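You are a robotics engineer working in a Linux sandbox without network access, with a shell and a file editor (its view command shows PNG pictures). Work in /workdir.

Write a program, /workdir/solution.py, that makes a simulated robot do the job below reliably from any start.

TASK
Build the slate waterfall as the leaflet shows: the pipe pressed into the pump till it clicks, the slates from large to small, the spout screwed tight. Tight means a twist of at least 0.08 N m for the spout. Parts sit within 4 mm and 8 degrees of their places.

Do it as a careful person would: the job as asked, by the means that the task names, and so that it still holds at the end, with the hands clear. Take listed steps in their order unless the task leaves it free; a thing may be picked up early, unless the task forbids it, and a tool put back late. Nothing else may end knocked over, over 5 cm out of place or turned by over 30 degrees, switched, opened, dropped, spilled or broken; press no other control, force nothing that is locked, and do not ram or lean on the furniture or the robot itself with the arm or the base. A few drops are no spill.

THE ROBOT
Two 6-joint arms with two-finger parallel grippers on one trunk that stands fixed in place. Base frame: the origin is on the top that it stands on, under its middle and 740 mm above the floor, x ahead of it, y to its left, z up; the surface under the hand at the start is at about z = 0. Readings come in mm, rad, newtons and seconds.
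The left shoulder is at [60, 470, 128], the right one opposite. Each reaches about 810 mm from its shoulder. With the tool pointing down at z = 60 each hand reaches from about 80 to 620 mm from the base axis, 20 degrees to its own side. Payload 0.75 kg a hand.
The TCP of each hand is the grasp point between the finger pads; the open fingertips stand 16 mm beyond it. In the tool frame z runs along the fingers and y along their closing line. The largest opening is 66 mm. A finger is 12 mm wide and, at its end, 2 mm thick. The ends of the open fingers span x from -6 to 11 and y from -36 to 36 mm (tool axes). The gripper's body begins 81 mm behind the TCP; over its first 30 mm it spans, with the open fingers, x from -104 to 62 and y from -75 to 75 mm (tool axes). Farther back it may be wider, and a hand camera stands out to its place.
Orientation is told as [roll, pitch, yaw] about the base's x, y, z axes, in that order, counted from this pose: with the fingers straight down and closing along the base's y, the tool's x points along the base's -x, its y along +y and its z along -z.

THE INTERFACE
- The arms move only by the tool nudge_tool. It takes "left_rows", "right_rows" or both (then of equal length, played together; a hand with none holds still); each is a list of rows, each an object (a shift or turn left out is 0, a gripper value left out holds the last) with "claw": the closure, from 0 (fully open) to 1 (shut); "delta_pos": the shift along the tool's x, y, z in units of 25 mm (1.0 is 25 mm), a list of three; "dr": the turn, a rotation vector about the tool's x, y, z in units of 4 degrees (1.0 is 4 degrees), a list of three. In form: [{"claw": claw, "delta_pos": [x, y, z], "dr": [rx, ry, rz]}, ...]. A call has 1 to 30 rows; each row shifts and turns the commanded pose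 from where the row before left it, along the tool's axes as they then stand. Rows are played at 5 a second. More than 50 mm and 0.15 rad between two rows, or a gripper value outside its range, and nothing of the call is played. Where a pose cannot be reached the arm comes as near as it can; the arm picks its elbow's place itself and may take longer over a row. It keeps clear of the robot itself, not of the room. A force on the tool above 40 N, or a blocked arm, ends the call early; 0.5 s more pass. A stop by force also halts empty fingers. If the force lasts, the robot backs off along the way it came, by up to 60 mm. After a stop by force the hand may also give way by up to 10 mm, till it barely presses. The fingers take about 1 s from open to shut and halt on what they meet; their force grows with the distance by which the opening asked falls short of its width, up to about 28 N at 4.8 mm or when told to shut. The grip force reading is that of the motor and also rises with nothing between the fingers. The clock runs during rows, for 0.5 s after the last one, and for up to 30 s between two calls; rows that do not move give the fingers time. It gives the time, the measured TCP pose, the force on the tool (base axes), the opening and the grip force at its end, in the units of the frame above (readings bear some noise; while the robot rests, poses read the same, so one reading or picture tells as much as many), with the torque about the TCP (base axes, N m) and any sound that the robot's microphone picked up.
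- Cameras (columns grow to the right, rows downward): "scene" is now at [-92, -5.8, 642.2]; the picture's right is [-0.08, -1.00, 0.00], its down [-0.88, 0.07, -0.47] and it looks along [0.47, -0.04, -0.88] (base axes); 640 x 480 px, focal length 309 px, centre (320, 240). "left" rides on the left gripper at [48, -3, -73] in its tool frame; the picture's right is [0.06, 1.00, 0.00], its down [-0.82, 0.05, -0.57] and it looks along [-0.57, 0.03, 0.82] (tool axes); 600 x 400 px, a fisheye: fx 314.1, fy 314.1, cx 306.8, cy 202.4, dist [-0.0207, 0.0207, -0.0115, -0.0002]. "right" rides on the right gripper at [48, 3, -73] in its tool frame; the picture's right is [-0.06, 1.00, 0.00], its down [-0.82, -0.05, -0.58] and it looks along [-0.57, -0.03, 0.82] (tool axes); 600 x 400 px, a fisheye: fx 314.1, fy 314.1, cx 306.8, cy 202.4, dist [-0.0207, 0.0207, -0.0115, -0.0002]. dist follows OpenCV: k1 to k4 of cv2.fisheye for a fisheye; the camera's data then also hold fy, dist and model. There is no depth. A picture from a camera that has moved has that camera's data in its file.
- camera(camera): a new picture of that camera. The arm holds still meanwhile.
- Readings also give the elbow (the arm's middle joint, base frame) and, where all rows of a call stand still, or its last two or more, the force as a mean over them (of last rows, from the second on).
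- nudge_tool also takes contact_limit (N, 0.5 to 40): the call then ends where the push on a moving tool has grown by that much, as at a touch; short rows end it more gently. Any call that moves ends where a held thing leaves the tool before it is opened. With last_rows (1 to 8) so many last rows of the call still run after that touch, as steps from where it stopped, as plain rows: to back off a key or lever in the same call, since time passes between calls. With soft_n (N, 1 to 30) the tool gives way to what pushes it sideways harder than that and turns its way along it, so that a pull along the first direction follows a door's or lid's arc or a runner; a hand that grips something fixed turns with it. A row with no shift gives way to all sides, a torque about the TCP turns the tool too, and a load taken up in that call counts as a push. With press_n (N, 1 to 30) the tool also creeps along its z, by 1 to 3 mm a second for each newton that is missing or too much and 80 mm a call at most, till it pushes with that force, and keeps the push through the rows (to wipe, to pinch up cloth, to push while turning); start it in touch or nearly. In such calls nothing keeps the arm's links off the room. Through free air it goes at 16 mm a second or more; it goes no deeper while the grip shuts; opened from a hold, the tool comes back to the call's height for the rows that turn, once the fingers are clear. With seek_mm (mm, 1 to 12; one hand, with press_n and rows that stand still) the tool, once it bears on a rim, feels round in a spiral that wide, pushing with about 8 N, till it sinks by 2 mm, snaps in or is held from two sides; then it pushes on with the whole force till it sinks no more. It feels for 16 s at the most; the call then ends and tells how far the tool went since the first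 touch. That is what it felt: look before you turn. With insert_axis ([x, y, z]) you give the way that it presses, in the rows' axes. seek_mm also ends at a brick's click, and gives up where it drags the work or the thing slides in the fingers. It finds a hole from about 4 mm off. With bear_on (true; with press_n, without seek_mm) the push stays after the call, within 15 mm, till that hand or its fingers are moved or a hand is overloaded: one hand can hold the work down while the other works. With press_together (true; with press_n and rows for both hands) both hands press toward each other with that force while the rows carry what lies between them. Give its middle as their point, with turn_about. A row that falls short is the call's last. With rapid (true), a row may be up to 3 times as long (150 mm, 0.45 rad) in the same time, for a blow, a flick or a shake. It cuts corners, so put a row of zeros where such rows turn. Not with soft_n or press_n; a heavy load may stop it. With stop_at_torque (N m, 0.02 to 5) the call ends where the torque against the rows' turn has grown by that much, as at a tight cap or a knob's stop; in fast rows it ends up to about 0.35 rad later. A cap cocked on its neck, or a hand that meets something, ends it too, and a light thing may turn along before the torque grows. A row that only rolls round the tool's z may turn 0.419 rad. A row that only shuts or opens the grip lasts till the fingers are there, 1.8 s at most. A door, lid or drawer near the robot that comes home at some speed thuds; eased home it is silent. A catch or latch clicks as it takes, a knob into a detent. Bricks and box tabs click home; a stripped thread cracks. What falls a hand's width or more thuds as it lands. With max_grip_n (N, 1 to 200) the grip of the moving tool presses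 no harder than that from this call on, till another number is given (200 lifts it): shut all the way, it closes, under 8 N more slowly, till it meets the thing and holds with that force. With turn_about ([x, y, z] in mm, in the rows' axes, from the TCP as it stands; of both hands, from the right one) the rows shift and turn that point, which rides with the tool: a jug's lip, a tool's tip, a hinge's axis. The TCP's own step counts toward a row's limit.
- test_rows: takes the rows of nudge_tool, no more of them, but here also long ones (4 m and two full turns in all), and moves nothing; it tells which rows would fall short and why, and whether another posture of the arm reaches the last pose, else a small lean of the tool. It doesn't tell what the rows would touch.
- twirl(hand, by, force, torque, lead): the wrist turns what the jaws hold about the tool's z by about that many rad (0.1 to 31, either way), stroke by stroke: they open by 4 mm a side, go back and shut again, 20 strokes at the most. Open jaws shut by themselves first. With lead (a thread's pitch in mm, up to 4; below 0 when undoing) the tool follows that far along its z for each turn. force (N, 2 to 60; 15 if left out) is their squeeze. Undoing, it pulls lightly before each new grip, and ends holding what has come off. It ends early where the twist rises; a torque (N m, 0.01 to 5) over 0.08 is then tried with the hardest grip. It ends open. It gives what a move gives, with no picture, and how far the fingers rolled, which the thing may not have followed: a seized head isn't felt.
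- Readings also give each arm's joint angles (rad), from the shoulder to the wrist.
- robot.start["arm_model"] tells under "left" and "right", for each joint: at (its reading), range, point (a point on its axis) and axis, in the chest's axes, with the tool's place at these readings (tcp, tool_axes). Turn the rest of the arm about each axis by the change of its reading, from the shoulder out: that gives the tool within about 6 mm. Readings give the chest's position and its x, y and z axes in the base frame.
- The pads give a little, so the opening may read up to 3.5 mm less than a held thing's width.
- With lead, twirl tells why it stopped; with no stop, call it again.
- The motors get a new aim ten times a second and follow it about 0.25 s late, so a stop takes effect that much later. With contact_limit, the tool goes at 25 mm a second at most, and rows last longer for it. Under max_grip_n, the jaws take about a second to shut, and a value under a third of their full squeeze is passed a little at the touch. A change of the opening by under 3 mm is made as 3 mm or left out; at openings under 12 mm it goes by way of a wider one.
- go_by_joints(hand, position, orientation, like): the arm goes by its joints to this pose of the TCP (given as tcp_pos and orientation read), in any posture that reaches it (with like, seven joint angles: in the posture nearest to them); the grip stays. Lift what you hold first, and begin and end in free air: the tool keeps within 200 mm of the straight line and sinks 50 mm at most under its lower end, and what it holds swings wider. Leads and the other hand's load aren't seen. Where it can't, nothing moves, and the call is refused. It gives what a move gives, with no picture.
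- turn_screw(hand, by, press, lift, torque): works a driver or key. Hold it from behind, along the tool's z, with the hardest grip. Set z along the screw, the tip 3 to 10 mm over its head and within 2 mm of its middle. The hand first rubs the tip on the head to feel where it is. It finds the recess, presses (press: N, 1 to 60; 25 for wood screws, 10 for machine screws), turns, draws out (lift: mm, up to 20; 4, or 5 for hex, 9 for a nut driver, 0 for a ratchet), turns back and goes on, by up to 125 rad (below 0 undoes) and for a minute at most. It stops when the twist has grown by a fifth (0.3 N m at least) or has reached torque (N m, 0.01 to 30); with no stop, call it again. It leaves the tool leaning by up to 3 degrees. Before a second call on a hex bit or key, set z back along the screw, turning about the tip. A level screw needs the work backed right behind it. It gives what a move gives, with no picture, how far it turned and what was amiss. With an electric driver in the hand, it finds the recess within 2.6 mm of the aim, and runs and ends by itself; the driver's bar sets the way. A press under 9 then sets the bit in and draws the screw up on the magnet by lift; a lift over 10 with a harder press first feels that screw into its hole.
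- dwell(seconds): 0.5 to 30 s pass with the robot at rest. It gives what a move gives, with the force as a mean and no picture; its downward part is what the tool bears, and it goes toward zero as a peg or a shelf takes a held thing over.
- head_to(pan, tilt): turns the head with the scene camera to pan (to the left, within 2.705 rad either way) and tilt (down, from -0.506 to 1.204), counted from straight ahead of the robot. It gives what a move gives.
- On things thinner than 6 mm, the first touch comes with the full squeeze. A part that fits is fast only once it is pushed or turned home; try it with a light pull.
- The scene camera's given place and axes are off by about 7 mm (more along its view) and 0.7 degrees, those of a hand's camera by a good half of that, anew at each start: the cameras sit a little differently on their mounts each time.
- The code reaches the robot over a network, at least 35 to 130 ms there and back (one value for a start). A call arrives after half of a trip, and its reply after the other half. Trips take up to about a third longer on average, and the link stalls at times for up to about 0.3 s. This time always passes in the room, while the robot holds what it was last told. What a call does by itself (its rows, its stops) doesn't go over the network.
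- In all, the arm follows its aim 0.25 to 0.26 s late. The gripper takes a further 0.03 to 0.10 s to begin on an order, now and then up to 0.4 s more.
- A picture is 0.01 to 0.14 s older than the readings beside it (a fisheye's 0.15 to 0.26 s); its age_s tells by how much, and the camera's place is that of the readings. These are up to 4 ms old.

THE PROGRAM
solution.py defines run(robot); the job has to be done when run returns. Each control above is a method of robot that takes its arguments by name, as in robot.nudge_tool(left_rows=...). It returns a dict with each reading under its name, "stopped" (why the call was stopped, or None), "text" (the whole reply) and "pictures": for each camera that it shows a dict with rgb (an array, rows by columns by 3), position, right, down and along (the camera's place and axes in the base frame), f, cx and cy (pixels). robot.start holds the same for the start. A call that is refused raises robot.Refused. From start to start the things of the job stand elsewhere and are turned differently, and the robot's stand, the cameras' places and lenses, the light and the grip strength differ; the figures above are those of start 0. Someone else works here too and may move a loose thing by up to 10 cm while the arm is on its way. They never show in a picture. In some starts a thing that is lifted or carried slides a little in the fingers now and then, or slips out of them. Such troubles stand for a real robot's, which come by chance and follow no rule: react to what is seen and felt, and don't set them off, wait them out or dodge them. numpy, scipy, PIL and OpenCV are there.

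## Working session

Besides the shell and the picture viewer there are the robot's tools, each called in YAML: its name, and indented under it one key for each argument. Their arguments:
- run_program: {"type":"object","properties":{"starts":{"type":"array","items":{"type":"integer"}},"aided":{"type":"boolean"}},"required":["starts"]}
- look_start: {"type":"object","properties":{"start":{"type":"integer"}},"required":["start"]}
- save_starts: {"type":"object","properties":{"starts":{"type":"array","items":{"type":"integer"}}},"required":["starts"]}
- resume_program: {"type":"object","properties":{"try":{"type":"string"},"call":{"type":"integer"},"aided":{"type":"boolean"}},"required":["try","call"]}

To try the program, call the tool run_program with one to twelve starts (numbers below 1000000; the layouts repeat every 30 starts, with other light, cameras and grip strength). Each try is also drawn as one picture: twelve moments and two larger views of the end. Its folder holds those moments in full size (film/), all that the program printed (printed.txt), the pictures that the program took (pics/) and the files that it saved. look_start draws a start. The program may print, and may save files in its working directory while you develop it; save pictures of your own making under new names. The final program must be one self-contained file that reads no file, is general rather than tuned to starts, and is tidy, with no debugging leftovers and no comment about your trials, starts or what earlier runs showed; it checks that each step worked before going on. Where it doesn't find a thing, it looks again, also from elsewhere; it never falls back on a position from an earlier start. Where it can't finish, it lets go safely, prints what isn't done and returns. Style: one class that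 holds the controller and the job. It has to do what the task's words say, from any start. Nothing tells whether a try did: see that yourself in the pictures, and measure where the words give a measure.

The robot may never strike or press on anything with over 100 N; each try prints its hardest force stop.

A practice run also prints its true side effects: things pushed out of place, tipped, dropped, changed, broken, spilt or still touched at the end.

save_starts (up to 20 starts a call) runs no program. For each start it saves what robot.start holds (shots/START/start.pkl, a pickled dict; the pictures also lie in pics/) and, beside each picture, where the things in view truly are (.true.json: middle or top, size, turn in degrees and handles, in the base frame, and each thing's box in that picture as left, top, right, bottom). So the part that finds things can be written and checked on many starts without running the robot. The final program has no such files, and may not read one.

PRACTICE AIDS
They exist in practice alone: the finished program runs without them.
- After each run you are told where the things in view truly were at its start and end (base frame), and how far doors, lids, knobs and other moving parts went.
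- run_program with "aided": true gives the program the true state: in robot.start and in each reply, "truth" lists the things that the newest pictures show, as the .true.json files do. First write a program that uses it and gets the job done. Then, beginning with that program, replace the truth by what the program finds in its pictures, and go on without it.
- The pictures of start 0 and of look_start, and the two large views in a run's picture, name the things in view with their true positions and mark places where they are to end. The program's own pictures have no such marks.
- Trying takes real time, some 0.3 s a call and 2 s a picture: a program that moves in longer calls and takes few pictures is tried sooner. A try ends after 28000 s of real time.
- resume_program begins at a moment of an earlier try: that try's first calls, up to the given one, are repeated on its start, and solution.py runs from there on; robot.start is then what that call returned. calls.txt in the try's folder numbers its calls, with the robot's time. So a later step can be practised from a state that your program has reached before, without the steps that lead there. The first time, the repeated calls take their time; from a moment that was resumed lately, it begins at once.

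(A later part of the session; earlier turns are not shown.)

```bash
cd /workdir; sed -n 1,420p src/g_job.py
```

```text
# ---------------------------------------------------------------- the job
# Trouble that a step can recover from is raised as a RuntimeError.

PARKED = {hand: backward(hand, make_pose((115, side * 665, 300), tool_axes(side * 1.3)))
          for hand, side in zip(HANDS, (1, -1))}
SCENE_PANS = (-0.4, 0.05, 0.5)
CLUTTER_HEIGHT = 70
TRAVEL_HEIGHT = 100
CALIBRATION_VIEWS = ((0, 60, 330), (0, 85, 300), (-60, 65, 300), (60, 65, 300), (0, 42, 280), (-115, 70, 280),
                     (115, 70, 280), (-85, 45, 260), (85, 45, 260), (30, 40, 380), (-30, 40, 380), (0, 70, 400),
                     (0, 35, 450), (-40, 50, 330), (40, 50, 330), (160, 65, 280), (25, 35, 300), (-25, 35, 300),
                     (20, 50, 420), (-20, 50, 420), (40, 26, 350), (-20, 26, 430), (0, 26, 300), (0, 35, 360),
                     (0, 40, 480, 35), (0, 40, 480, -35), (0, 28, 420, 35), (0, 28, 420, -35), (25, 28, 480),
                     (-25, 28, 480), (0, 45, 520), (10, 35, 380, 25), (-10, 35, 380, -25))
TAP_OFFSETS = np.array([(0.5 * math.cos(2.4 * k), 0.35 * math.sin(2.4 * k), 0) for k in range(30)]) * np.sqrt(np.arange(30))[:, None]
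SINKS = [upright(0, 0, z) for z in (0, -4, -8, 4)]
SHIFTS = [upright(x, 0) for x in (5, -5)] + [upright(0, 0, 0, angle) for angle in np.radians([3, -3, 6, -6, 10, -10, 16, -16])]
SWINGS = [upright(0, 0, 8) @ make_pose(rotation=turn(1, angle)) @ upright(0, 0, -8)
          for size in (0.12, 0.26, 0.4, 0.55) for angle in (size, -size)]
PIPE_LEANS = [make_pose(rotation=from_rotvec([*lean, 0]))
              for lean in [(0, 0), *circle(0.04, count=6), *circle(0.08, count=12)]]
PAD = np.array([2.5, 0, 11])
PUSHES = (8, 15, 20, 25, 30)
STROKE_LEANS = np.radians([0, 10, 18, 26, 34, 42])
STROKE_STEP = math.radians(12)
MOST_TURN = 6 * 2 * math.pi
ATTEMPTS = 7


def resists(twists):
    """Whether the last few twists, noisy as they are, show a thread that is tight."""
    return any(sum(twists[-count:]) > 0.2 + 0.06 * count for count in range(1, 6))


class Builder:
    """Drives the two arms and builds the waterfall."""

    def __init__(self, robot):
        self.robot = robot
        self.random = np.random.default_rng(0)
        self.arms = {hand: Record(calibration=np.zeros(len(CALIBRATION_SPREAD)), sightings=[], held=None, parked=False)
                     for hand in HANDS}
        self.clicked = self.tight = False
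        self.basin_lost = True
        self.note(robot.start)
        for hand, arm in self.arms.items():
            arm.aim = arm.q
            arm.mount = inverse(forward(hand, arm.q)) @ make_view(robot.start["pictures"][hand]).pose
        self.leaflets, self.stands, self.hints, self.refuted, self.loose, self.built = [], [], [], [], [], []
        self.basin = self.sighted_by = self.overview = self.plan = None
        self.setbacks, self.remarks, self.tested = [], [], {}
        self.wall = wall_behind(upright(470, 0))

    # ------------------------------------------------------------ readings and moves

    def note(self, reply):
        self.clicked |= any(sound in str(reply.get("heard")) for sound in ("snap", "click"))
        for hand, arm in self.arms.items():
            axes = Rotation.from_euler("xyz", reply[f"{hand}_orientation"]).as_matrix() @ TOOL_DOWN
            coarse = np.delete(reply[f"{hand}_joint angles"], 2) * JOINT_SIGN[hand]
            fine = backward(hand, make_pose(reply[f"{hand}_tcp_pos"], axes))
            arm.q = fine if fine is not None and np.abs(fine - coarse).max() < 0.01 else coarse
            arm.opening, arm.force = reply[f"{hand}_grip_width"], np.array(reply[f"{hand}_contact_force"])
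            arm.twist = -axes[:, 2] @ reply[f"{hand}_moment"]
        return reply

    def call(self, control, **arguments):
        """Uses one of the robot's controls and notes the readings that it gives."""
        try:
            return self.note(getattr(self.robot, control)(**arguments))
        except self.robot.Refused as refusal:
            raise RuntimeError(f"the robot refused {control}: {refusal}") from None

    def tool(self, hand):
        return make_pose(*true_tool(hand, self.arms[hand].q, self.arms[hand].calibration))

    def joints_for(self, hand, pose):
        """The motor readings that truly put the tool at this pose, or None if the arm can't take it."""
        calibration = self.arms[hand].calibration
        q = backward(hand, inverse(base_error(hand, calibration)) @ pose)
        if q is None:
            return None
        q = q - joint_errors(q - calibration[:6], calibration)
        return q if self.allowed(q) else None

    @staticmethod
    def allowed(q):
        return bool(((q > JOINT_LOW) & (q < JOINT_HIGH)).all())

    def rows_along(self, hand, poses):
        """The rows that take the commanded pose through these poses."""
        poses = [forward(hand, self.arms[hand].aim), *poses]
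        return [{"delta_pos": (step[:3, 3] / 25).tolist(), "dr": (to_rotvec(step[:3, :3]) / math.radians(4)).tolist()}
                for step in (inverse(before) @ after for before, after in zip(poses, poses[1:]))]

    def play(self, hand, path):
        """Sends the arm through a list of joint vectors, one for each row; too long a step gets more rows."""
        arm, poses = self.arms[hand], []
        for before, after in zip([arm.aim, *path], path):
            step = inverse(forward(hand, before)) @ forward(hand, after)
            count = int(max(norm(step[:3, 3]) / 42, norm(to_rotvec(step[:3, :3])) / 0.125)) + 1
            poses += [forward(hand, q) for q in np.linspace(before, after, count + 1)[1:]]
        rows, arm.parked = self.rows_along(hand, poses), False
        for first in range(0, len(rows), 30):
            reply = self.call("nudge_tool", **{f"{hand}_rows": rows[first:first + 30]})
            if reply["stopped"] or "would meet" in reply["text"]:
                arm.aim = arm.q
                raise RuntimeError(f"the {hand} arm was stopped: {reply['stopped'] or 'too near to the robot'}")
        arm.aim = path[-1]

    def accepted(self, hand, path, opening):
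        """Asks the robot whether it would go down along this path of joint vectors, given from the bottom up."""
        key = (hand, *np.round(path[0], 2), round(opening))
        if key not in self.tested:
            joints = [*np.linspace(self.arms[hand].aim, path[-1], 10)[1:], *path[::-1]]
            rows = [dict(row, claw=1 - opening / FULL_OPENING)
                    for row in self.rows_along(hand, [forward(hand, q) for q in joints])]
            try:
                self.tested[key] = "fall short" not in self.robot.test_rows(**{f"{hand}_rows": rows})["text"]
            except self.robot.Refused:
                return False
        return self.tested[key]

    def sweep(self, hand, corners, pace=1.0):
        """Moves smoothly through joint vectors, straight from one to the next, and comes to rest."""
        corners = np.array([self.arms[hand].q, *corners])
        fine = np.vstack([corners[:1], *(np.linspace(a, b, 12)[1:] for a, b in zip(corners, corners[1:]))])
        tcp, axes = chain(hand, fine)[2:]
        effort = np.maximum(norm(np.diff(tcp, axis=0)) / 33, norm(to_rotvec(axes[1:] @ axes[:-1].transpose(0, 2, 1))) / 0.1)
        along = np.r_[0, np.cumsum(effort + 1e-6)] / pace
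        speeds = np.minimum(1, 0.35 * np.arange(1, math.ceil(along[-1]) + 4))
        speeds = np.minimum(speeds, speeds[::-1])
        marks = np.r_[0, np.cumsum(speeds) / speeds.sum()] * along[-1]
        path = np.stack([np.interp(marks, along, joint) for joint in fine.T], 1)
        aims = path[1:] + lead(hand, path[1:], way_of(np.diff(path, axis=0)))
        self.play(hand, [*aims, aims[-1]])

    def rezero(self, hand):
        """Sets the commanded pose anew, since rows only tell steps from it."""
        aim = self.arms[hand].aim
        pose = forward(hand, aim)
        orientation = Rotation.from_matrix(pose[:3, :3] @ TOOL_DOWN).as_euler("xyz")
        self.call("go_by_joints", hand=hand, position=pose[:3, 3].tolist(), orientation=orientation.tolist(),
                  like=np.insert(aim * JOINT_SIGN[hand], 2, 0).tolist())

    def set_opening(self, hand, opening, **options):
        row = {"claw": float(np.clip(1 - opening / FULL_OPENING, 0, 1))}
        self.call("nudge_tool", **{f"{hand}_rows": [row, row]}, **options)

    def slide(self, hand, pose, pace=0.7):
        """Moves the tool along a straight line."""
        start = self.tool(hand)
        swivel = to_rotvec(pose[:3, :3] @ start[:3, :3].T)
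        count = int(norm(pose[:3, 3] - start[:3, 3]) // 15) + 1
        path = [self.joints_for(hand, make_pose(start[:3, 3] + share * (pose - start)[:3, 3],
                                                from_rotvec(share * swivel) @ start[:3, :3]))
                for share in np.arange(1, count + 1) / count]
        if any(q is None for q in path):
            raise RuntimeError(f"the {hand} arm can't reach along its line")
        self.sweep(hand, path, pace)

    def steer(self, hand, pose, point=(0, 0, 0), held_up=math.inf):
        """One small, exact step toward a pose; tells by how much `point` of the tool has missed its place.
        If that stays less than `held_up` too high, what each joint lacks trims its lead for further steps."""
        arm, goal = self.arms[hand], self.joints_for(hand, pose)
        if goal is None:
            raise RuntimeError(f"the {hand} arm can't reach its goal")
        way = way_of(goal - arm.q)
        shares = np.array([1 + way, 1 - way]) / 2
        self.play(hand, [goal + lead(hand, goal, way) + (shares * arm.trim).sum(0)])
        miss = apply(self.tool(hand), point) - apply(pose, point)
        if miss[2] < held_up:
            arm.trim += 0.35 * shares * np.clip(goal - arm.q, -0.008, 0.008)
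        return miss

    def begin_steering(self, hand):
        self.rezero(hand)
        self.arms[hand].trim = np.zeros((2, 6))

    # ------------------------------------------------------------ free space

    def screens(self, *without):
        """The boxes of all known things but these."""
        things = [thing for thing in (*self.leaflets, *self.stands, *self.loose, *self.built)
                  if not any(thing is x for x in without)]
        return [box for thing in things for box in boxes_of(thing, any(thing is x for x in self.loose))]

    def obstacles(self, *without):
        return [*FIXTURES, self.wall, *self.screens(*without)]

    def clearance(self, hand, path, boxes, balls, floor=-100.0):
        """For each joint vector, how far the arm keeps from the boxes and above the floor."""
        path = np.atleast_2d(path)
        centres, radii = arm_balls(hand, path + joint_errors(path, self.arms[hand].calibration), balls)
        return np.minimum(gaps(centres, radii, boxes), centres[..., 2] - radii - floor).min(1)

    def balls(self, hand):
        arm = self.arms[hand]
        return np.vstack([hand_balls(arm.opening)] + ([balls_of(arm.held.kind, arm.held.pose)] if arm.held else []))

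    def route(self, hand, goal):
        """Joint vectors to pass on the way to the goal, well clear of everything; None if there is no such way."""
        start, boxes, balls = self.arms[hand].q, self.obstacles(), self.balls(hand)
        ends = self.clearance(hand, [start, goal], boxes, balls, CLUTTER_HEIGHT)
        if ends[1] < 8:
            return None
        for attempt in range(80):
            middles = [start + (goal - start) * share for share in ([], [0.5], [0.15, 0.85])[min(attempt, 2 - attempt % 2)]]
            lift = self.random.uniform(0, 0.6) * np.array([0, -1, 0, 0, 0.6, 0])
            corners = np.array([start, *(q + lift + self.random.normal(size=6) * attempt / 250 for q in middles), goal])
            if not self.allowed(corners[1:]):
                continue
            path = np.vstack([np.linspace(a, b, int(np.abs(b - a).max() / 0.05) + 3) for a, b in zip(corners, corners[1:])])
            along = np.r_[0, np.cumsum(norm(np.diff(chain(hand, path)[2], axis=0)))]
            needed = np.minimum(np.minimum(ends[0] - 3 + 0.15 * along, ends[1] - 3 + 0.15 * (along[-1] - along)), 28)
            if (self.clearance(hand, path, boxes, balls, CLUTTER_HEIGHT) >= needed).all():
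                return corners[1:]
        return None

    def travel(self, hand, goal):
        """Takes the arm to these joint angles, the other one being parked. Tells whether there was a way."""
        if goal is None:
            return False
        corners = self.route(hand, goal)
        if corners is None:
            return False
        if goal is not PARKED[hand]:
            self.park(OTHER[hand])
        self.sweep(hand, corners, 0.85 if self.arms[hand].held else 1.0)
        if np.abs(self.arms[hand].q - goal).max() > 0.05:
            self.rezero(hand)
        return True

    def park(self, hand):
        if not self.arms[hand].parked:
            if not self.travel(hand, PARKED[hand]):
                raise RuntimeError(f"the {hand} arm finds no way to its rest")
            self.arms[hand].parked = True

    # ------------------------------------------------------------ pictures

    def picture(self, hand):
        arm = self.arms[hand]
        self.call("dwell", seconds=0.5)
        view = make_view(self.robot.camera(camera=hand)["pictures"][hand])
        fine = backward(hand, view.pose @ inverse(arm.mount))
        arm.q = fine if fine is not None and np.abs(fine - arm.q).max() < 0.01 else arm.q
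        view.hand, view.q, view.mount = hand, arm.q, arm.mount
        view.pose = true_mount(arm.mount, arm.calibration)
        for side in (1, -1):
            hide(view, (FINGER_CORNERS + (0, arm.opening / 2, 0)) * (1, side, 1), 3 if arm.sightings else 15)
        view.pose = self.tool(hand) @ view.pose
        hide_robot(view, self.arms)
        return view

    def look(self, hand, point, options):
        """A picture of a point from the first of the options that the arm can take; None if it can take none.
        Each is the azimuth from the arm's own direction and the elevation in degrees, the distance, and perhaps
        an angle by which the camera aims past the point."""
        arm = self.arms[hand]
        eye = true_mount(arm.mount, arm.calibration)[:3, 3]
        outward = math.atan2(*(point - SHOULDER[hand])[1::-1])
        for option in options:
            azimuth, elevation, distance, past = (*option, 0)[:4]
            heading, slope = outward + math.radians(azimuth), math.radians(elevation)
            axes = tool_axes(heading + math.radians(past), math.radians(65 + abs(past) / 3) - slope)
            sight = turn(2, heading) @ (math.cos(slope), 0, -math.sin(slope))
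            q = self.joints_for(hand, make_pose(point - distance * sight - axes @ eye, axes))
            if q is not None and self.clearance(hand, q, self.obstacles(), self.balls(hand), CLUTTER_HEIGHT)[0] > 22 \
                    and self.travel(hand, q):
                if arm.held is None and arm.opening < FULL_OPENING - 4:
                    self.set_opening(hand, FULL_OPENING)
                return self.picture(hand)
        return None

    def look_down(self, hand, point, distance):
        options = [(azimuth, elevation, distance + extra) for elevation in (70, 60, 80, 50, 42) for extra in (0, 50, 110)
                   for azimuth in (0, 50, -50, 100, -100, 150, -150)]
        return self.look(hand, point, options)

    def look_aslant(self, hand, point, distance, side):
        """A picture from one side, a little different each time."""
        aside, higher = self.random.uniform(-1, 1, 2) * (7, 3)
        return self.look(hand, point, [(side * azimuth + aside, elevation + higher, distance + extra) for extra in (0, 40, 90)
                                       for elevation in (50, 42, 60, 35) for azimuth in (45, 65, 30, 90, 15, 120)])

    # ------------------------------------------------------------ finding things

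    def survey(self):
        """Takes stock of the table with the scene camera."""
        for hand in HANDS:
            self.park(hand)
        views = []
        for pan in SCENE_PANS:
            self.call("head_to", pan=pan, tilt=1.0)
            self.call("dwell", seconds=0.5)
            views.append(make_view(self.robot.camera(camera="scene")["pictures"]["scene"]))
            hide_robot(views[-1], self.arms)
        self.overview = views[1]
        if not self.leaflets:
            self.locate_leaflets(views)
        self.add_hints(views, [kind for kind in KIT if self.wanted(kind)])
        if self.basin_lost:
            self.locate_basin(max(gather(views, "basin"), key=lambda hint: hint.score, default=None))

    def locate_leaflets(self, views):
        """Finds the job's leaflet, which stands before the wall, and those of the kits to either side."""
        for corners in [(400, -350), (640, 550)], [(400, -1200), (640, -450)], [(230, 700), (480, 1250)]:
            hint = max(gather(views, "leaflet", corners), key=lambda hint: hint.score, default=None)
            if hint and hint.score > 0.3:
                self.leaflets.append(hint)
                if corners[0][1] < 0 < corners[1][1]:
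                    self.wall = wall_behind(hint.pose)

    def locate_basin(self, hint):
        """Takes the best hint for the basin, at first or after it has been moved."""
        if hint and hint.score > 0.45:
            if self.basin is None:
                self.basin = Record(kind="basin", pose=hint.pose, step=None)
                self.built.append(self.basin)
            self.move_work(nearest_stance("basin", hint.pose, self.basin.pose))
            self.sort_hints()
        elif self.basin is None:
            raise RuntimeError("the basin wasn't found")
        self.basin_lost = False

    def lose_basin(self, trouble):
        self.basin_lost, self.sighted_by = True, None
        raise RuntimeError(trouble)

    def wanted(self, kind):
        return KIT[kind] - sum(thing.kind == kind for thing in self.built)

    def add_hints(self, views, kinds, corners=TABLE):
        for view in views:
            for leaflet in self.leaflets:
                hide(view, apply(leaflet.pose, LEAFLET_CORNERS), 1)
        for kind in kinds:
            for hint in gather(views, kind, corners):
                if sum(old.kind == kind and apart(hint, old) < 20 for old in self.refuted) < 2:
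                    self.hints.append(hint)
        self.sort_hints()

    def sort_hints(self):
        """Takes the best hints that don't contradict each other for the loose things."""
        self.loose = []
        for hint in sorted(self.hints, key=lambda hint: -hint.score):
            if hint.score > 0.45 and sum(thing.kind == hint.kind for thing in self.loose) < self.wanted(hint.kind) \
                    and not any(overlap(hint, thing) for thing in self.loose + self.built):
                self.loose.append(hint)

    def forget(self, thing, kinds=KIT):
        self.hints = [hint for hint in self.hints if hint.kind not in kinds or apart(hint, thing) > 20]
        self.sort_hints()

    def nearer_hand(self, point):
        return min(HANDS, key=lambda hand: norm(point[:2] - SHOULDER[hand][:2]))

    def find(self, kind):
        """A loose thing of this kind, confirmed from close by. Looks again, and from elsewhere, as needed."""
        searches = self.searches(kind)
        while True:
            things = [thing for thing in self.loose if thing.kind == kind]
            if things:
                thing = max(things, key=lambda thing: thing.score)
                if self.confirm(self.nearer_hand(thing.pose[:3, 3]), thing):
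                    return thing
            elif not next(searches, False):
                raise RuntimeError(f"no {kind} was found")

    def searches(self, kind):
        """Each turn of this generator looks for hints in one more way."""
        self.survey()
        yield True
        beyond = self.basin.pose[:2, 3] * (1, 1.2) + (130, 0)
        for x, y in [beyond, (130, 660), (230, 470), (230, -470), (380, 620), (400, 330), (150, 220), (150, -220),
                     (400, -250), (600, -250), (400, 0), (600, 330), (420, -500), (100, 0), (130, -640)]:
            point = np.array([min(x, 560), y, 0.0])
            self.calibrate(self.nearer_hand(point))
            view = self.look_down(self.nearer_hand(point), point, 290)
            if view:
                self.add_hints([view], [kind], np.clip([point[:2] - 220, point[:2] + 220], *TABLE))
                yield True

    def confirm(self, hand, thing):
        """Looks at a thing from close by and corrects its pose. If it isn't there, what is there is noted instead."""
        self.calibrate(hand)
        shape = SHAPES[thing.kind]
        point, distance = apply(thing.pose, 0.6 * shape.size[2] * UP), 180 + 0.5 * max(shape.size)
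        view = self.look_aslant(hand, point, distance, self.random.choice((1, -1))) if thing.kind in ("pipe", "cup") else None
        view = view or self.look_down(hand, point, distance)
        if view is None:
            raise RuntimeError(f"the {hand} hand can't get a view of the {thing.kind}")
        if self.recognise(view, thing, 22, 88):
            thing.view = view
            for other in self.loose:
                if other is not thing and apart(other, thing) < 220:
                    self.recognise(view, other, 16, 12)
            return True
        self.refuted.append(thing)
        self.forget(thing, [thing.kind])
        self.add_hints([view], [kind for kind in KIT if self.wanted(kind)],
                       np.clip([thing.pose[:2, 3] - 140, thing.pose[:2, 3] + 140], *TABLE))
        return False

    def recognise(self, view, thing, reach, swivel):
        """Corrects a thing's pose if the view shows it within `reach` mm and `swivel` degrees of that pose."""
        shape = SHAPES[thing.kind]
        alike = likeness(beside_table(view), shape)
        turns = (0,) if shape.round else np.radians(np.arange(-swivel, swivel + 1, 4))
        pose = search(view, shape, thing.pose, reach, turns, alike=alike)
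        result = fit([view], shape, pose, slide_spread(shape), screens=self.screens(thing))
        score = rate(view, thing.kind, result, alike)
        if score > 0.5:
            thing.pose, thing.score = result.pose, 1 + score
        return score > 0.5

    # ------------------------------------------------------------ calibration and the work in progress
```

```bash
cd /workdir; sed -n 420,800p src/g_job.py
```

```text
    # ------------------------------------------------------------ calibration and the work in progress

    def sight_basin(self, view, pose, reach):
        """The best fit of the basin near this pose, in a view whose own pose is in doubt."""
        shape, results = SHAPES["basin"], []
        for share in (-0.045, -0.015, 0.015, 0.045):
            start = shifted(pose, share * (pose[:3, 3] - view.pose[:3, 3]))
            start = search(view, shape, start, reach, np.radians(np.arange(-6, 7, 2)), True)
            results.append(fit([view], shape, start, [30, 30, 15, 0.05, 0.05, 0.1], (6, 4, 3, 2, 2), self.screens(self.basin)))
        return max(results, key=lambda result: result.support)

    def repose(self, view):
        """Gives a hand's view the pose that follows from the calibration as it now stands."""
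        arm = self.arms[view.hand]
        view.pose = make_pose(*true_tool(view.hand, view.q, arm.calibration)) @ true_mount(arm.mount, arm.calibration)

    def calibrate(self, hand):
        """Finds the errors of an arm's joints and of its camera's mount from views of the basin, once."""
        arm = self.arms[hand]
        if arm.sightings:
            return
        site, views, sightings = make_site(self.basin.pose, 1.5 if self.sighted_by else 15), [], []
        arm.calibration[:] = 0
        for option in CALIBRATION_VIEWS:
            view = self.look(hand, apply(upright(*site.place), 30 * UP), [option]) if len(views) < 9 else None
            result = view and self.sight_basin(view, upright(*site.place), 30 if len(views) > 1 else 60)
            if result and result.support > 0.62 and result.seen > 0.4:
                views.append(view)
                sightings.append(make_sighting(result.matches[0], site))
                adjust(sightings, arm.calibration)
        for index, view in enumerate(views):
            self.repose(view)
            result = fit([view], SHAPES["basin"], upright(*site.place), [5, 5, 5, 0.02, 0.02, 0.02], (4, 3, 2, 2), self.screens(self.basin))
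            if result.support > 0.62:
                sightings[index] = make_sighting(result.matches[0], site)
        while len(sightings) >= 5:
            errors = adjust(sightings, arm.calibration)
            if max(errors) < 0.7:
                arm.sightings = sightings
                if self.sighted_by is None:
                    self.move_work(upright(*site.place))
                return
            del sightings[np.argmax(errors)]
        arm.calibration[:] = 0
        self.lose_basin(f"the {hand} hand's views of the basin don't agree")

    def move_work(self, pose):
        """Gives the basin a new pose, and all that is built in it."""
        change = pose @ inverse(self.basin.pose)
        for thing in self.built:
            thing.pose = pose if thing is self.basin else change @ thing.pose

    def part(self, kind):
        return next((thing for thing in self.built if thing.kind == kind), None)

    def inspect(self, hand):
        """Two views of the work from different sides. They update the basin, the calibration and the pipe."""
        self.calibrate(hand)
        arm, shape, pipe = self.arms[hand], SHAPES["basin"], self.part("pipe")
        point, distance = (apply(self.basin.pose, 130 * UP), 215) if pipe else (apply(self.basin.pose, 35 * UP), 210)
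        views = []
        for side in (1, -1):
            view = self.look_aslant(hand, point, distance, side)
            if view is None:
                raise RuntimeError(f"the {hand} hand can't get a view of the basin")
            views.append(view)
        starts = [self.basin.pose, *(search(view, shape, self.basin.pose, 12, np.radians([-2, -1, 0, 1, 2])) for view in views)]
        self.move_work(max((fit(views, shape, start, slide_spread(shape), screens=self.screens(self.basin)) for start in starts),
                           key=lambda result: result.support).pose)
        site = make_site(self.basin.pose)
        results = [fit([view], shape, self.basin.pose, [2, 2, 2, 0.01, 0.01, 0.01], screens=self.screens(self.basin))
                   for view in views]
        if min(result.support for result in results) < 0.55:
            self.lose_basin("the basin isn't where it was")
        arm.sightings += [make_sighting(result.matches[0], site) for result in results]
        adjust(arm.sightings, arm.calibration)
        self.move_work(upright(*site.place))
        for view in views:
            self.repose(view)
        self.sighted_by = hand
        for thing in self.built[1:]:
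            if thing is self.built[-1] or thing.kind in ("pipe", "deck") or thing.kind == "pump" and not pipe:
                self.measure(views, thing)

    def measure(self, views, thing):
        """Fits a built part, starting from its place, and notes whether it is seen there."""
        shape = SHAPES.get(f"built {thing.kind}", SHAPES[thing.kind])
        goal = nearest_stance(thing.kind, self.goal(thing.step), thing.pose)
        spread = [0.7, 0.7, 0.7, 0.03, 0.03, 0] if thing.kind == "pipe" else [2, 2, 2, 0.02, 0.02, 0 if shape.round else 0.08]
        changes = {"pipe": PIPE_LEANS[::-1], "spout": [np.eye(4), upright(0, 0, thing.step.rest - goal[2, 3])]}
        starts = [goal @ change for change in changes.get(thing.kind, [np.eye(4)])]
        result = max((fit(views, shape, start, spread, (6, 4, 3, 2, 2), self.screens(thing)) for start in starts),
                     key=lambda result: result.support)
        thing.seen, thing.view = result.support > 0.45, views[0]
        thing.pose = result.pose if thing.seen else starts[-1]

    # ------------------------------------------------------------ choosing a grip

    def opening_for(self, hand, path, grip, boxes):
        """How wide the fingers may open round a part along this path, and how far the arm then keeps from the boxes."""
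        for spare in (16, 11, 7):
            opening = min(grip.width + spare, FULL_OPENING) if grip.width else 0
            gap = self.clearance(hand, path, boxes, hand_balls(opening)).min()
            if gap > 3 or gap < -5:
                break
        return opening, gap

    def shaft(self, hand, tool, height):
        """The joint vectors from just under this pose of the tool up by `height`; None if the arm can't take them."""
        path = [self.joints_for(hand, shifted(tool, rise * UP)) for rise in np.linspace(-3, height, 4)]
        return None if any(q is None for q in path) else np.array(path)

    def access(self, hand, kind, pose, grip, top, boxes, carried=True):
        """The cost of coming straight down from height `top` to a part at `pose`; infinite if that can't be done."""
        path = self.shaft(hand, pose @ grip.pose, top - pose[2, 3])
        if path is None:
            return math.inf
        opening, gap = self.opening_for(hand, path, grip, boxes)
        balls = np.vstack([hand_balls(opening), balls_of(kind, inverse(grip.pose))]) if carried else hand_balls(opening)
        room = gaps(*arm_balls(hand, path, hand_balls(opening)), SHOULDER_GUARDS).min()
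        if gap < 0.5 or room < -15 or self.clearance(hand, path[-1], boxes, balls)[0] < 10:
            return math.inf
        if room < 28 and not self.accepted(hand, path, min(opening + 6, FULL_OPENING)):
            return math.inf
        strain = max(0, 0.9 - path[:, 2].min()) * 3 + max(0, 0.55 - path[:, 4].min()) * 4 + norm(path[0, [3, 5]] * (0.35, 0.18))
        return 10 / (gap + 1.5) + 8 / max(opening - grip.width, 4) - 0.5 + strain + 0.08 * max(0, 15 - room)

    def best_pick(self, hand, thing, grip):
        """The cheapest (cost, stance) for taking a loose thing with this grip."""
        boxes = self.obstacles(thing)
        return min(((self.access(hand, thing.kind, pose, grip, TRAVEL_HEIGHT, boxes) + self.crowding(thing, pose, grip), pose)
                    for pose in stances(thing.kind, thing.pose)), key=lambda option: option[0])

    def crowding(self, thing, pose, grip):
        """A cost for things of any kind that show where the fingers would come down."""
        view = getattr(thing, "view", None)
        if view is None or HOLDS[thing.kind].tip > 60 or thing.kind == "deck":
            return 0.0
        if not hasattr(view, "clutter"):
            view.clutter = clutter(view)
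        spots = np.array([(x, side * (grip.width / 2 + y), 10) for x in (-8, 2, 12) for y in (8, 14, 20) for side in (1, -1)])
        return 10 * sample(view.clutter, pixels(view, apply(pose @ grip.pose, spots) * (1, 1, 0) + 5 * UP)).mean()

    def best_place(self, hand, step, grip, pose=None, top=None):
        """The cheapest (cost, stance) for setting a part in its place with this grip, or for gripping it at `pose`."""
        boxes, carried, top = self.surroundings(step), pose is None, top or self.hover_height(step)
        pose = shifted(self.goal(step), (step.rest - step.place[2, 3]) * UP) if carried else pose
        return min(((self.access(hand, step.kind, stance, grip, top, boxes, carried), stance)
                    for stance in stances(step.kind, pose)), key=lambda option: option[0])

    def surroundings(self, step):
        """What the hand has to keep clear of at a part's place."""
        beside = ("basin", "cup") if step.kind in ("pipe", "spout") else ("basin", "cup", "pipe")
        return self.obstacles(*(thing for thing in self.built if thing.kind not in beside or thing.step is step))

    @staticmethod
    def hover_height(step):
        return PIPE_TOP + 25 if step.guide == "pipe" else TRAVEL_HEIGHT + 20 * (step.kind == "cup")

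    def goal(self, step):
        """Where a part is to end: over the middle of its guide, and turned with the basin."""
        base = self.part("deck").pose if step.guide == "deck" else self.basin.pose
        goal = upright(*base[:2, 3], 0, yaw_of(base)) @ step.place
        if step.guide == "pump":
            pump = self.part("pump").pose
            goal = upright(*apply(pump, 34 * UP)[:2], goal[2, 3], yaw_of(pump))
        return self.on_pipe(goal) if step.guide == "pipe" else goal

    def on_pipe(self, pose):
        """The pose, shifted sideways onto the pipe's axis."""
        pipe = self.part("pipe").pose
        along = np.clip((pose[2, 3] + 5 - pipe[2, 3]) / pipe[2, 2], 0, 158)
        return make_pose(np.r_[apply(pipe, along * UP)[:2], pose[2, 3]], pose[:3, :3])

    def cheapest(self, hold, pick, place=lambda hand, grip: (0, None)):
        """The best hand and grip, given what the pick and the placing cost with each; None if none will do.
        Hands and leans that have had trouble in this step count as dearer."""
        best = None
        for hand, way, lean in itertools.product(HANDS, hold.ways, hold.leans):
            grip = make_grip(hold, lean, *way)
            bias = grip.cost + 0.3 * (hand != self.sighted_by)
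            bias += sum(0.4 + 0.6 * (plan.grip.lean == lean) for plan in self.setbacks if plan and plan.hand == hand)
            pick_cost, start = pick(hand, grip)
            if pick_cost + bias < (best.cost if best else math.inf):
                place_cost, end = place(hand, grip)
                if pick_cost + place_cost + bias < (best.cost if best else math.inf):
                    best = Record(cost=pick_cost + place_cost + bias, hand=hand, grip=grip, start=start, end=end)
        return best

    def plan_direct(self, thing, step):
        return self.cheapest(HOLDS[thing.kind], lambda hand, grip: self.best_pick(hand, thing, grip),
                             lambda hand, grip: self.best_place(hand, step, grip))

    def free_spots(self, thing):
        """Places on the table that are clear of everything and near to both arms, the best first."""
        shape, boxes = SHAPES[thing.kind], self.obstacles(thing)
        radius = math.hypot(*shape.size[:2]) / 2
        spots = table_grid(25, [(75, -325), (450, 326)])
        room = gaps(spots + 12 * UP, radius, boxes + [make_box(self.basin.pose, SHAPES["basin"].size)])
        reach = np.max([norm(spots[:, :2] - SHOULDER[hand][:2]) for hand in HANDS], axis=0)
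        strewn = sample(blur(clutter(self.overview), 0.25 * radius + 3), pixels(self.overview, spots))
        merit = np.where(room > 20, np.minimum(room, 70) - 0.3 * reach - 150 * strewn, -math.inf)
        for _ in range(8):
            if merit.max() > -math.inf:
                spot = spots[merit.argmax()]
                merit[norm(spots - spot) < 70] = -math.inf
                yield [Record(kind=thing.kind, pose=upright(*spot, yaw))
                       for yaw in ((0,) if shape.round else np.radians([0, 45, 90, 135]))]

    def plan_relay(self, thing, step):
        """A move to a free spot on the table from which the thing can be taken to its place."""
        def pick(hand, grip):
            return self.best_pick(hand, thing, grip)

        best, hold = None, HOLDS[thing.kind]
        usual = self.cheapest(hold, pick)
        makeshift = thing.kind in MAKESHIFTS and (not usual or usual.cost > 5) and self.cheapest(MAKESHIFTS[thing.kind], pick)
        if makeshift and (not usual or makeshift.cost + 2 < usual.cost):
            hold = MAKESHIFTS[thing.kind]
        for spot in self.free_spots(thing) if thing.kind != "pipe" and (usual or makeshift) else ():
            for there in spot:
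                first = self.cheapest(hold, pick, lambda hand, grip: self.best_pick(hand, there, grip))
                second = first and self.plan_direct(there, step)
                if second and (best is None or first.cost + second.cost < best.cost):
                    best, best.cost = first, first.cost + second.cost
            if best and best.cost < 6:
                break
        return best

    def plan_drag(self, slate):
        """A straight pull, with the shut fingertips in a slate's hole, to where there is more room round it."""
        boxes, points, options = self.obstacles(slate), balls_of(slate.kind, slate.pose)[:, :3], []
        for way in level(np.vstack([circle(2 * length, count=16) for length in (70, 120)]), 0):
            end, room = slate.pose[:3, 3] + way, gaps(points + np.linspace((0, 0, 0), way, 7)[:, None], 0, boxes).min(1)
            if room.min() > min(room[0], 6) - 1 and end[0] > 40:
                reach = max(norm(end[:2] - SHOULDER[hand][:2]) for hand in HANDS)
                options.append((min(room[-1], gaps(end, 0, SHOULDER_GUARDS) - 30, 50) - 0.1 * (reach + norm(way)), way))
        for _, way in sorted(options, key=lambda option: -option[0])[:6]:
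            def pull(hand, grip):
                return min(((sum(self.access(hand, slate.kind, pose, grip, TRAVEL_HEIGHT, boxes, False)
                                 for pose in (stance, shifted(stance, way))), stance)
                            for stance in stances(slate.kind, slate.pose)), key=lambda option: option[0])

            plan = self.cheapest(HOOK, pull)
            if plan:
                plan.end = shifted(plan.start, way)
                return plan
        return None

    # ------------------------------------------------------------ taking hold

    def approach(self, thing, plan, top):
        """Brings the open fingers down round a thing, from where it would hang at height `top`. Returns its stance."""
        hand, grip, shape = plan.hand, plan.grip, SHAPES[thing.kind]
        self.plan, stance = plan, inverse(thing.pose) @ plan.start
        if not self.travel(hand, self.joints_for(hand, shifted(plan.start @ grip.pose, (top - plan.start[2, 3]) * UP))):
            raise RuntimeError(f"the {hand} arm finds no way to the {thing.kind}")
        self.slide(hand, shifted(plan.start @ grip.pose, 52 * UP))
        self.begin_steering(hand)
        wobble = 0.02 * (thing.kind == "pipe")
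        spread = [3, 3, 1.5, wobble, wobble, 0 if shape.round else 0.05]
        result = fit([thing.view, self.picture(hand)], shape, thing.pose, spread, (6, 4, 3, 2, 2), self.screens(thing))
        if result.matches[1].agree.sum() < 0.35 * len(result.matches[1].agree):
            raise RuntimeError(f"the {thing.kind} isn't where it was")
        thing.pose = result.pose
        self.open_round(hand, thing.pose @ stance @ grip.pose, grip, thing)
        for rise in (40, 30, 22, 15, 9, 4, 0):
            miss = self.steer(hand, shifted(thing.pose @ stance @ grip.pose, rise * UP), PAD)
            if miss[2] > 4 and self.arms[hand].force[2] > 7:
                raise RuntimeError(f"the fingers met something on their way to the {thing.kind}")
        return thing.pose @ stance

    def open_round(self, hand, tool, grip, thing):
        """Opens the fingers as wide as is safe round a thing, for the tool at this pose and above it."""
        step, path = getattr(thing, "step", None), self.shaft(hand, tool, 50)
        boxes = self.surroundings(step) if step else self.obstacles(thing)
        self.set_opening(hand, self.opening_for(hand, self.arms[hand].q if path is None else path, grip, boxes)[0])

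    def shut(self, hand, grip, kind):
        self.set_opening(hand, 0, max_grip_n=grip.squeeze)
        self.call("dwell", seconds=0.7)
        if not max(min(grip.width, SHAPES[kind].size[1]) - 7, 2) < self.arms[hand].opening < grip.width + 4:
            raise RuntimeError(f"the fingers didn't get the {kind}")

    def pick(self, thing, plan, top=TRAVEL_HEIGHT):
        """Takes a thing and lifts it to height `top`."""
        hand, arm = plan.hand, self.arms[plan.hand]
        stance = self.approach(thing, plan, max(top, thing.pose[2, 3] + 52))
        self.shut(hand, plan.grip, thing.kind)
        arm.held = Record(kind=thing.kind, pose=inverse(self.tool(hand)) @ stance, width=arm.opening, grip=plan.grip,
                          support=None)
        arm.held.pose[1, 3] = inverse(plan.grip.pose)[1, 3]
        if thing.kind == "pipe":
            self.clicked = False
            self.stands = [Record(kind="stand", pose=upright(*stance[:2, 3], 0, yaw_of(stance)))]
        self.built = [other for other in self.built if other is not thing]
        self.forget(thing)
        self.rise(hand, top - thing.pose[2, 3])
        self.check_hold(hand)

    def drag(self, slate, plan):
        """Hooks the shut fingertips into a slate's hole and pulls it over the table."""
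        start = self.approach(slate, plan, TRAVEL_HEIGHT) @ plan.grip.pose
        way = (plan.end - plan.start)[:3, 3] * (1, 1, 0)
        for step in np.linspace((0, 0, 0), way, int(norm(way) / 6))[1:]:
            if norm(self.steer(plan.hand, shifted(start, step), PAD)[:2]) > 6:
                raise RuntimeError(f"the {slate.kind} doesn't follow the pull")
            slate.pose[:2, 3] = plan.start[:2, 3] + step[:2]
        self.rise(plan.hand, TRAVEL_HEIGHT)

    def plan_regrip(self, thing, hold, top, **placing):
        """A plan for gripping a part that is built in, with a hand that has inspected it."""
        def pick(hand, grip):
            return self.best_place(hand, thing.step, grip, thing.pose, top)

        plan = self.cheapest(HOLDS[hold], pick, **placing)
        if plan is None:
            raise RuntimeError(f"no hand can reach the {thing.kind} in its place")
        if plan.hand != self.sighted_by:
            self.inspect(plan.hand)
            plan.start = nearest_stance(thing.kind, thing.pose, plan.start)
        return plan

    def check_hold(self, hand, free=True):
        """Sees that the part is still in the fingers, and how it lies there. Most likely it has stayed or slid
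        along its height; where it hangs `free`, a shift or a swing can be seen too."""
        arm = self.arms[hand]
        held, shape = arm.held, SHAPES.get(f"held {arm.held.kind}", SHAPES[arm.held.kind])
        view = self.picture(hand)
        if arm.opening < held.width - 5:
            raise RuntimeError(f"the {held.kind} has slipped out of the fingers")
        tool, screens, usual = self.tool(hand), self.screens(), held.support or 0.75
        loose = np.array([2, 2, 2, 0.05, 0.05, 0 if shape.round else 0.05])
        firm = loose * (0, 1, 1, 1, 0, 0) if held.kind in ("pipe", "spacer", "spout") else loose

        def fitted(pose, spread, reaches=(10, 7, 5, 3, 2, 2)):
            return fit([view], shape, tool @ pose, spread, reaches, screens)

        best = fitted(held.pose, firm) if held.support is None else fitted(held.pose, 0.03 * firm, (2, 2))
        enough, shown = np.clip(best.support + 0.3, 0.5, usual - 0.15), 0.6 * best.seen
        slid = [held.pose @ sink for sink in SINKS]
        turned = [swing @ held.pose for swing in SWINGS] + [held.pose @ shift for shift in SHIFTS] if free else []
        for starts, spread, margin in (slid, firm, 0.08), (turned, loose, 0.15):
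            rivals = [fitted(start, spread) for start in starts if best.support < usual - 0.15]
            best = max([best, *(rival for rival in rivals if rival.seen > shown
                                and rival.support > max(best.support + margin, enough))], key=lambda result: result.support)
        if best.support > min(enough, usual - 0.2):
            held.pose, held.support = inverse(tool) @ best.pose, np.clip(best.support, 0.7, 0.9)
        held.askew = best.support < 0.35 or norm(to_rotvec((held.pose @ held.grip.pose)[:3, :3])) > 0.2
        return view

    def held_pose(self, hand):
        return self.tool(hand) @ self.arms[hand].held.pose

    def rise(self, hand, height):
        self.slide(hand, shifted(self.tool(hand), height * UP))

    def let_go(self, hand, thing, top):
        """Opens the fingers a little and draws the hand straight up, till it is as if the thing hung at `top`."""
        arm, height = self.arms[hand], self.held_pose(hand)[2, 3]
        self.open_round(hand, self.tool(hand), arm.held.grip, thing)
        arm.held = None
        self.rise(hand, top - height)

    # ------------------------------------------------------------ setting down

    def carry(self, hand, pose):
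        arm = self.arms[hand]
        if not self.travel(hand, self.joints_for(hand, pose @ inverse(arm.held.pose))):
            raise RuntimeError(f"the {hand} arm finds no way with the {arm.held.kind}")
        self.begin_steering(hand)
        return self.check_hold(hand)

    def check_guide(self, hand, view, guide):
        """Sees that the basin is still there, and corrects the pose of what the held part is to go on or into,
        if enough of them shows past that part."""
        held = boxes_of(Record(kind=self.arms[hand].held.kind, pose=self.held_pose(hand)))
        for thing in self.basin, guide:
            shape = SHAPES[thing.kind]
            spread = [1, 1, 0.5, 0, 0, 0 if shape.round else 0.01]
            result = fit([view], shape, thing.pose, spread, (6, 4, 3, 2, 2), self.screens(thing) + held)
```

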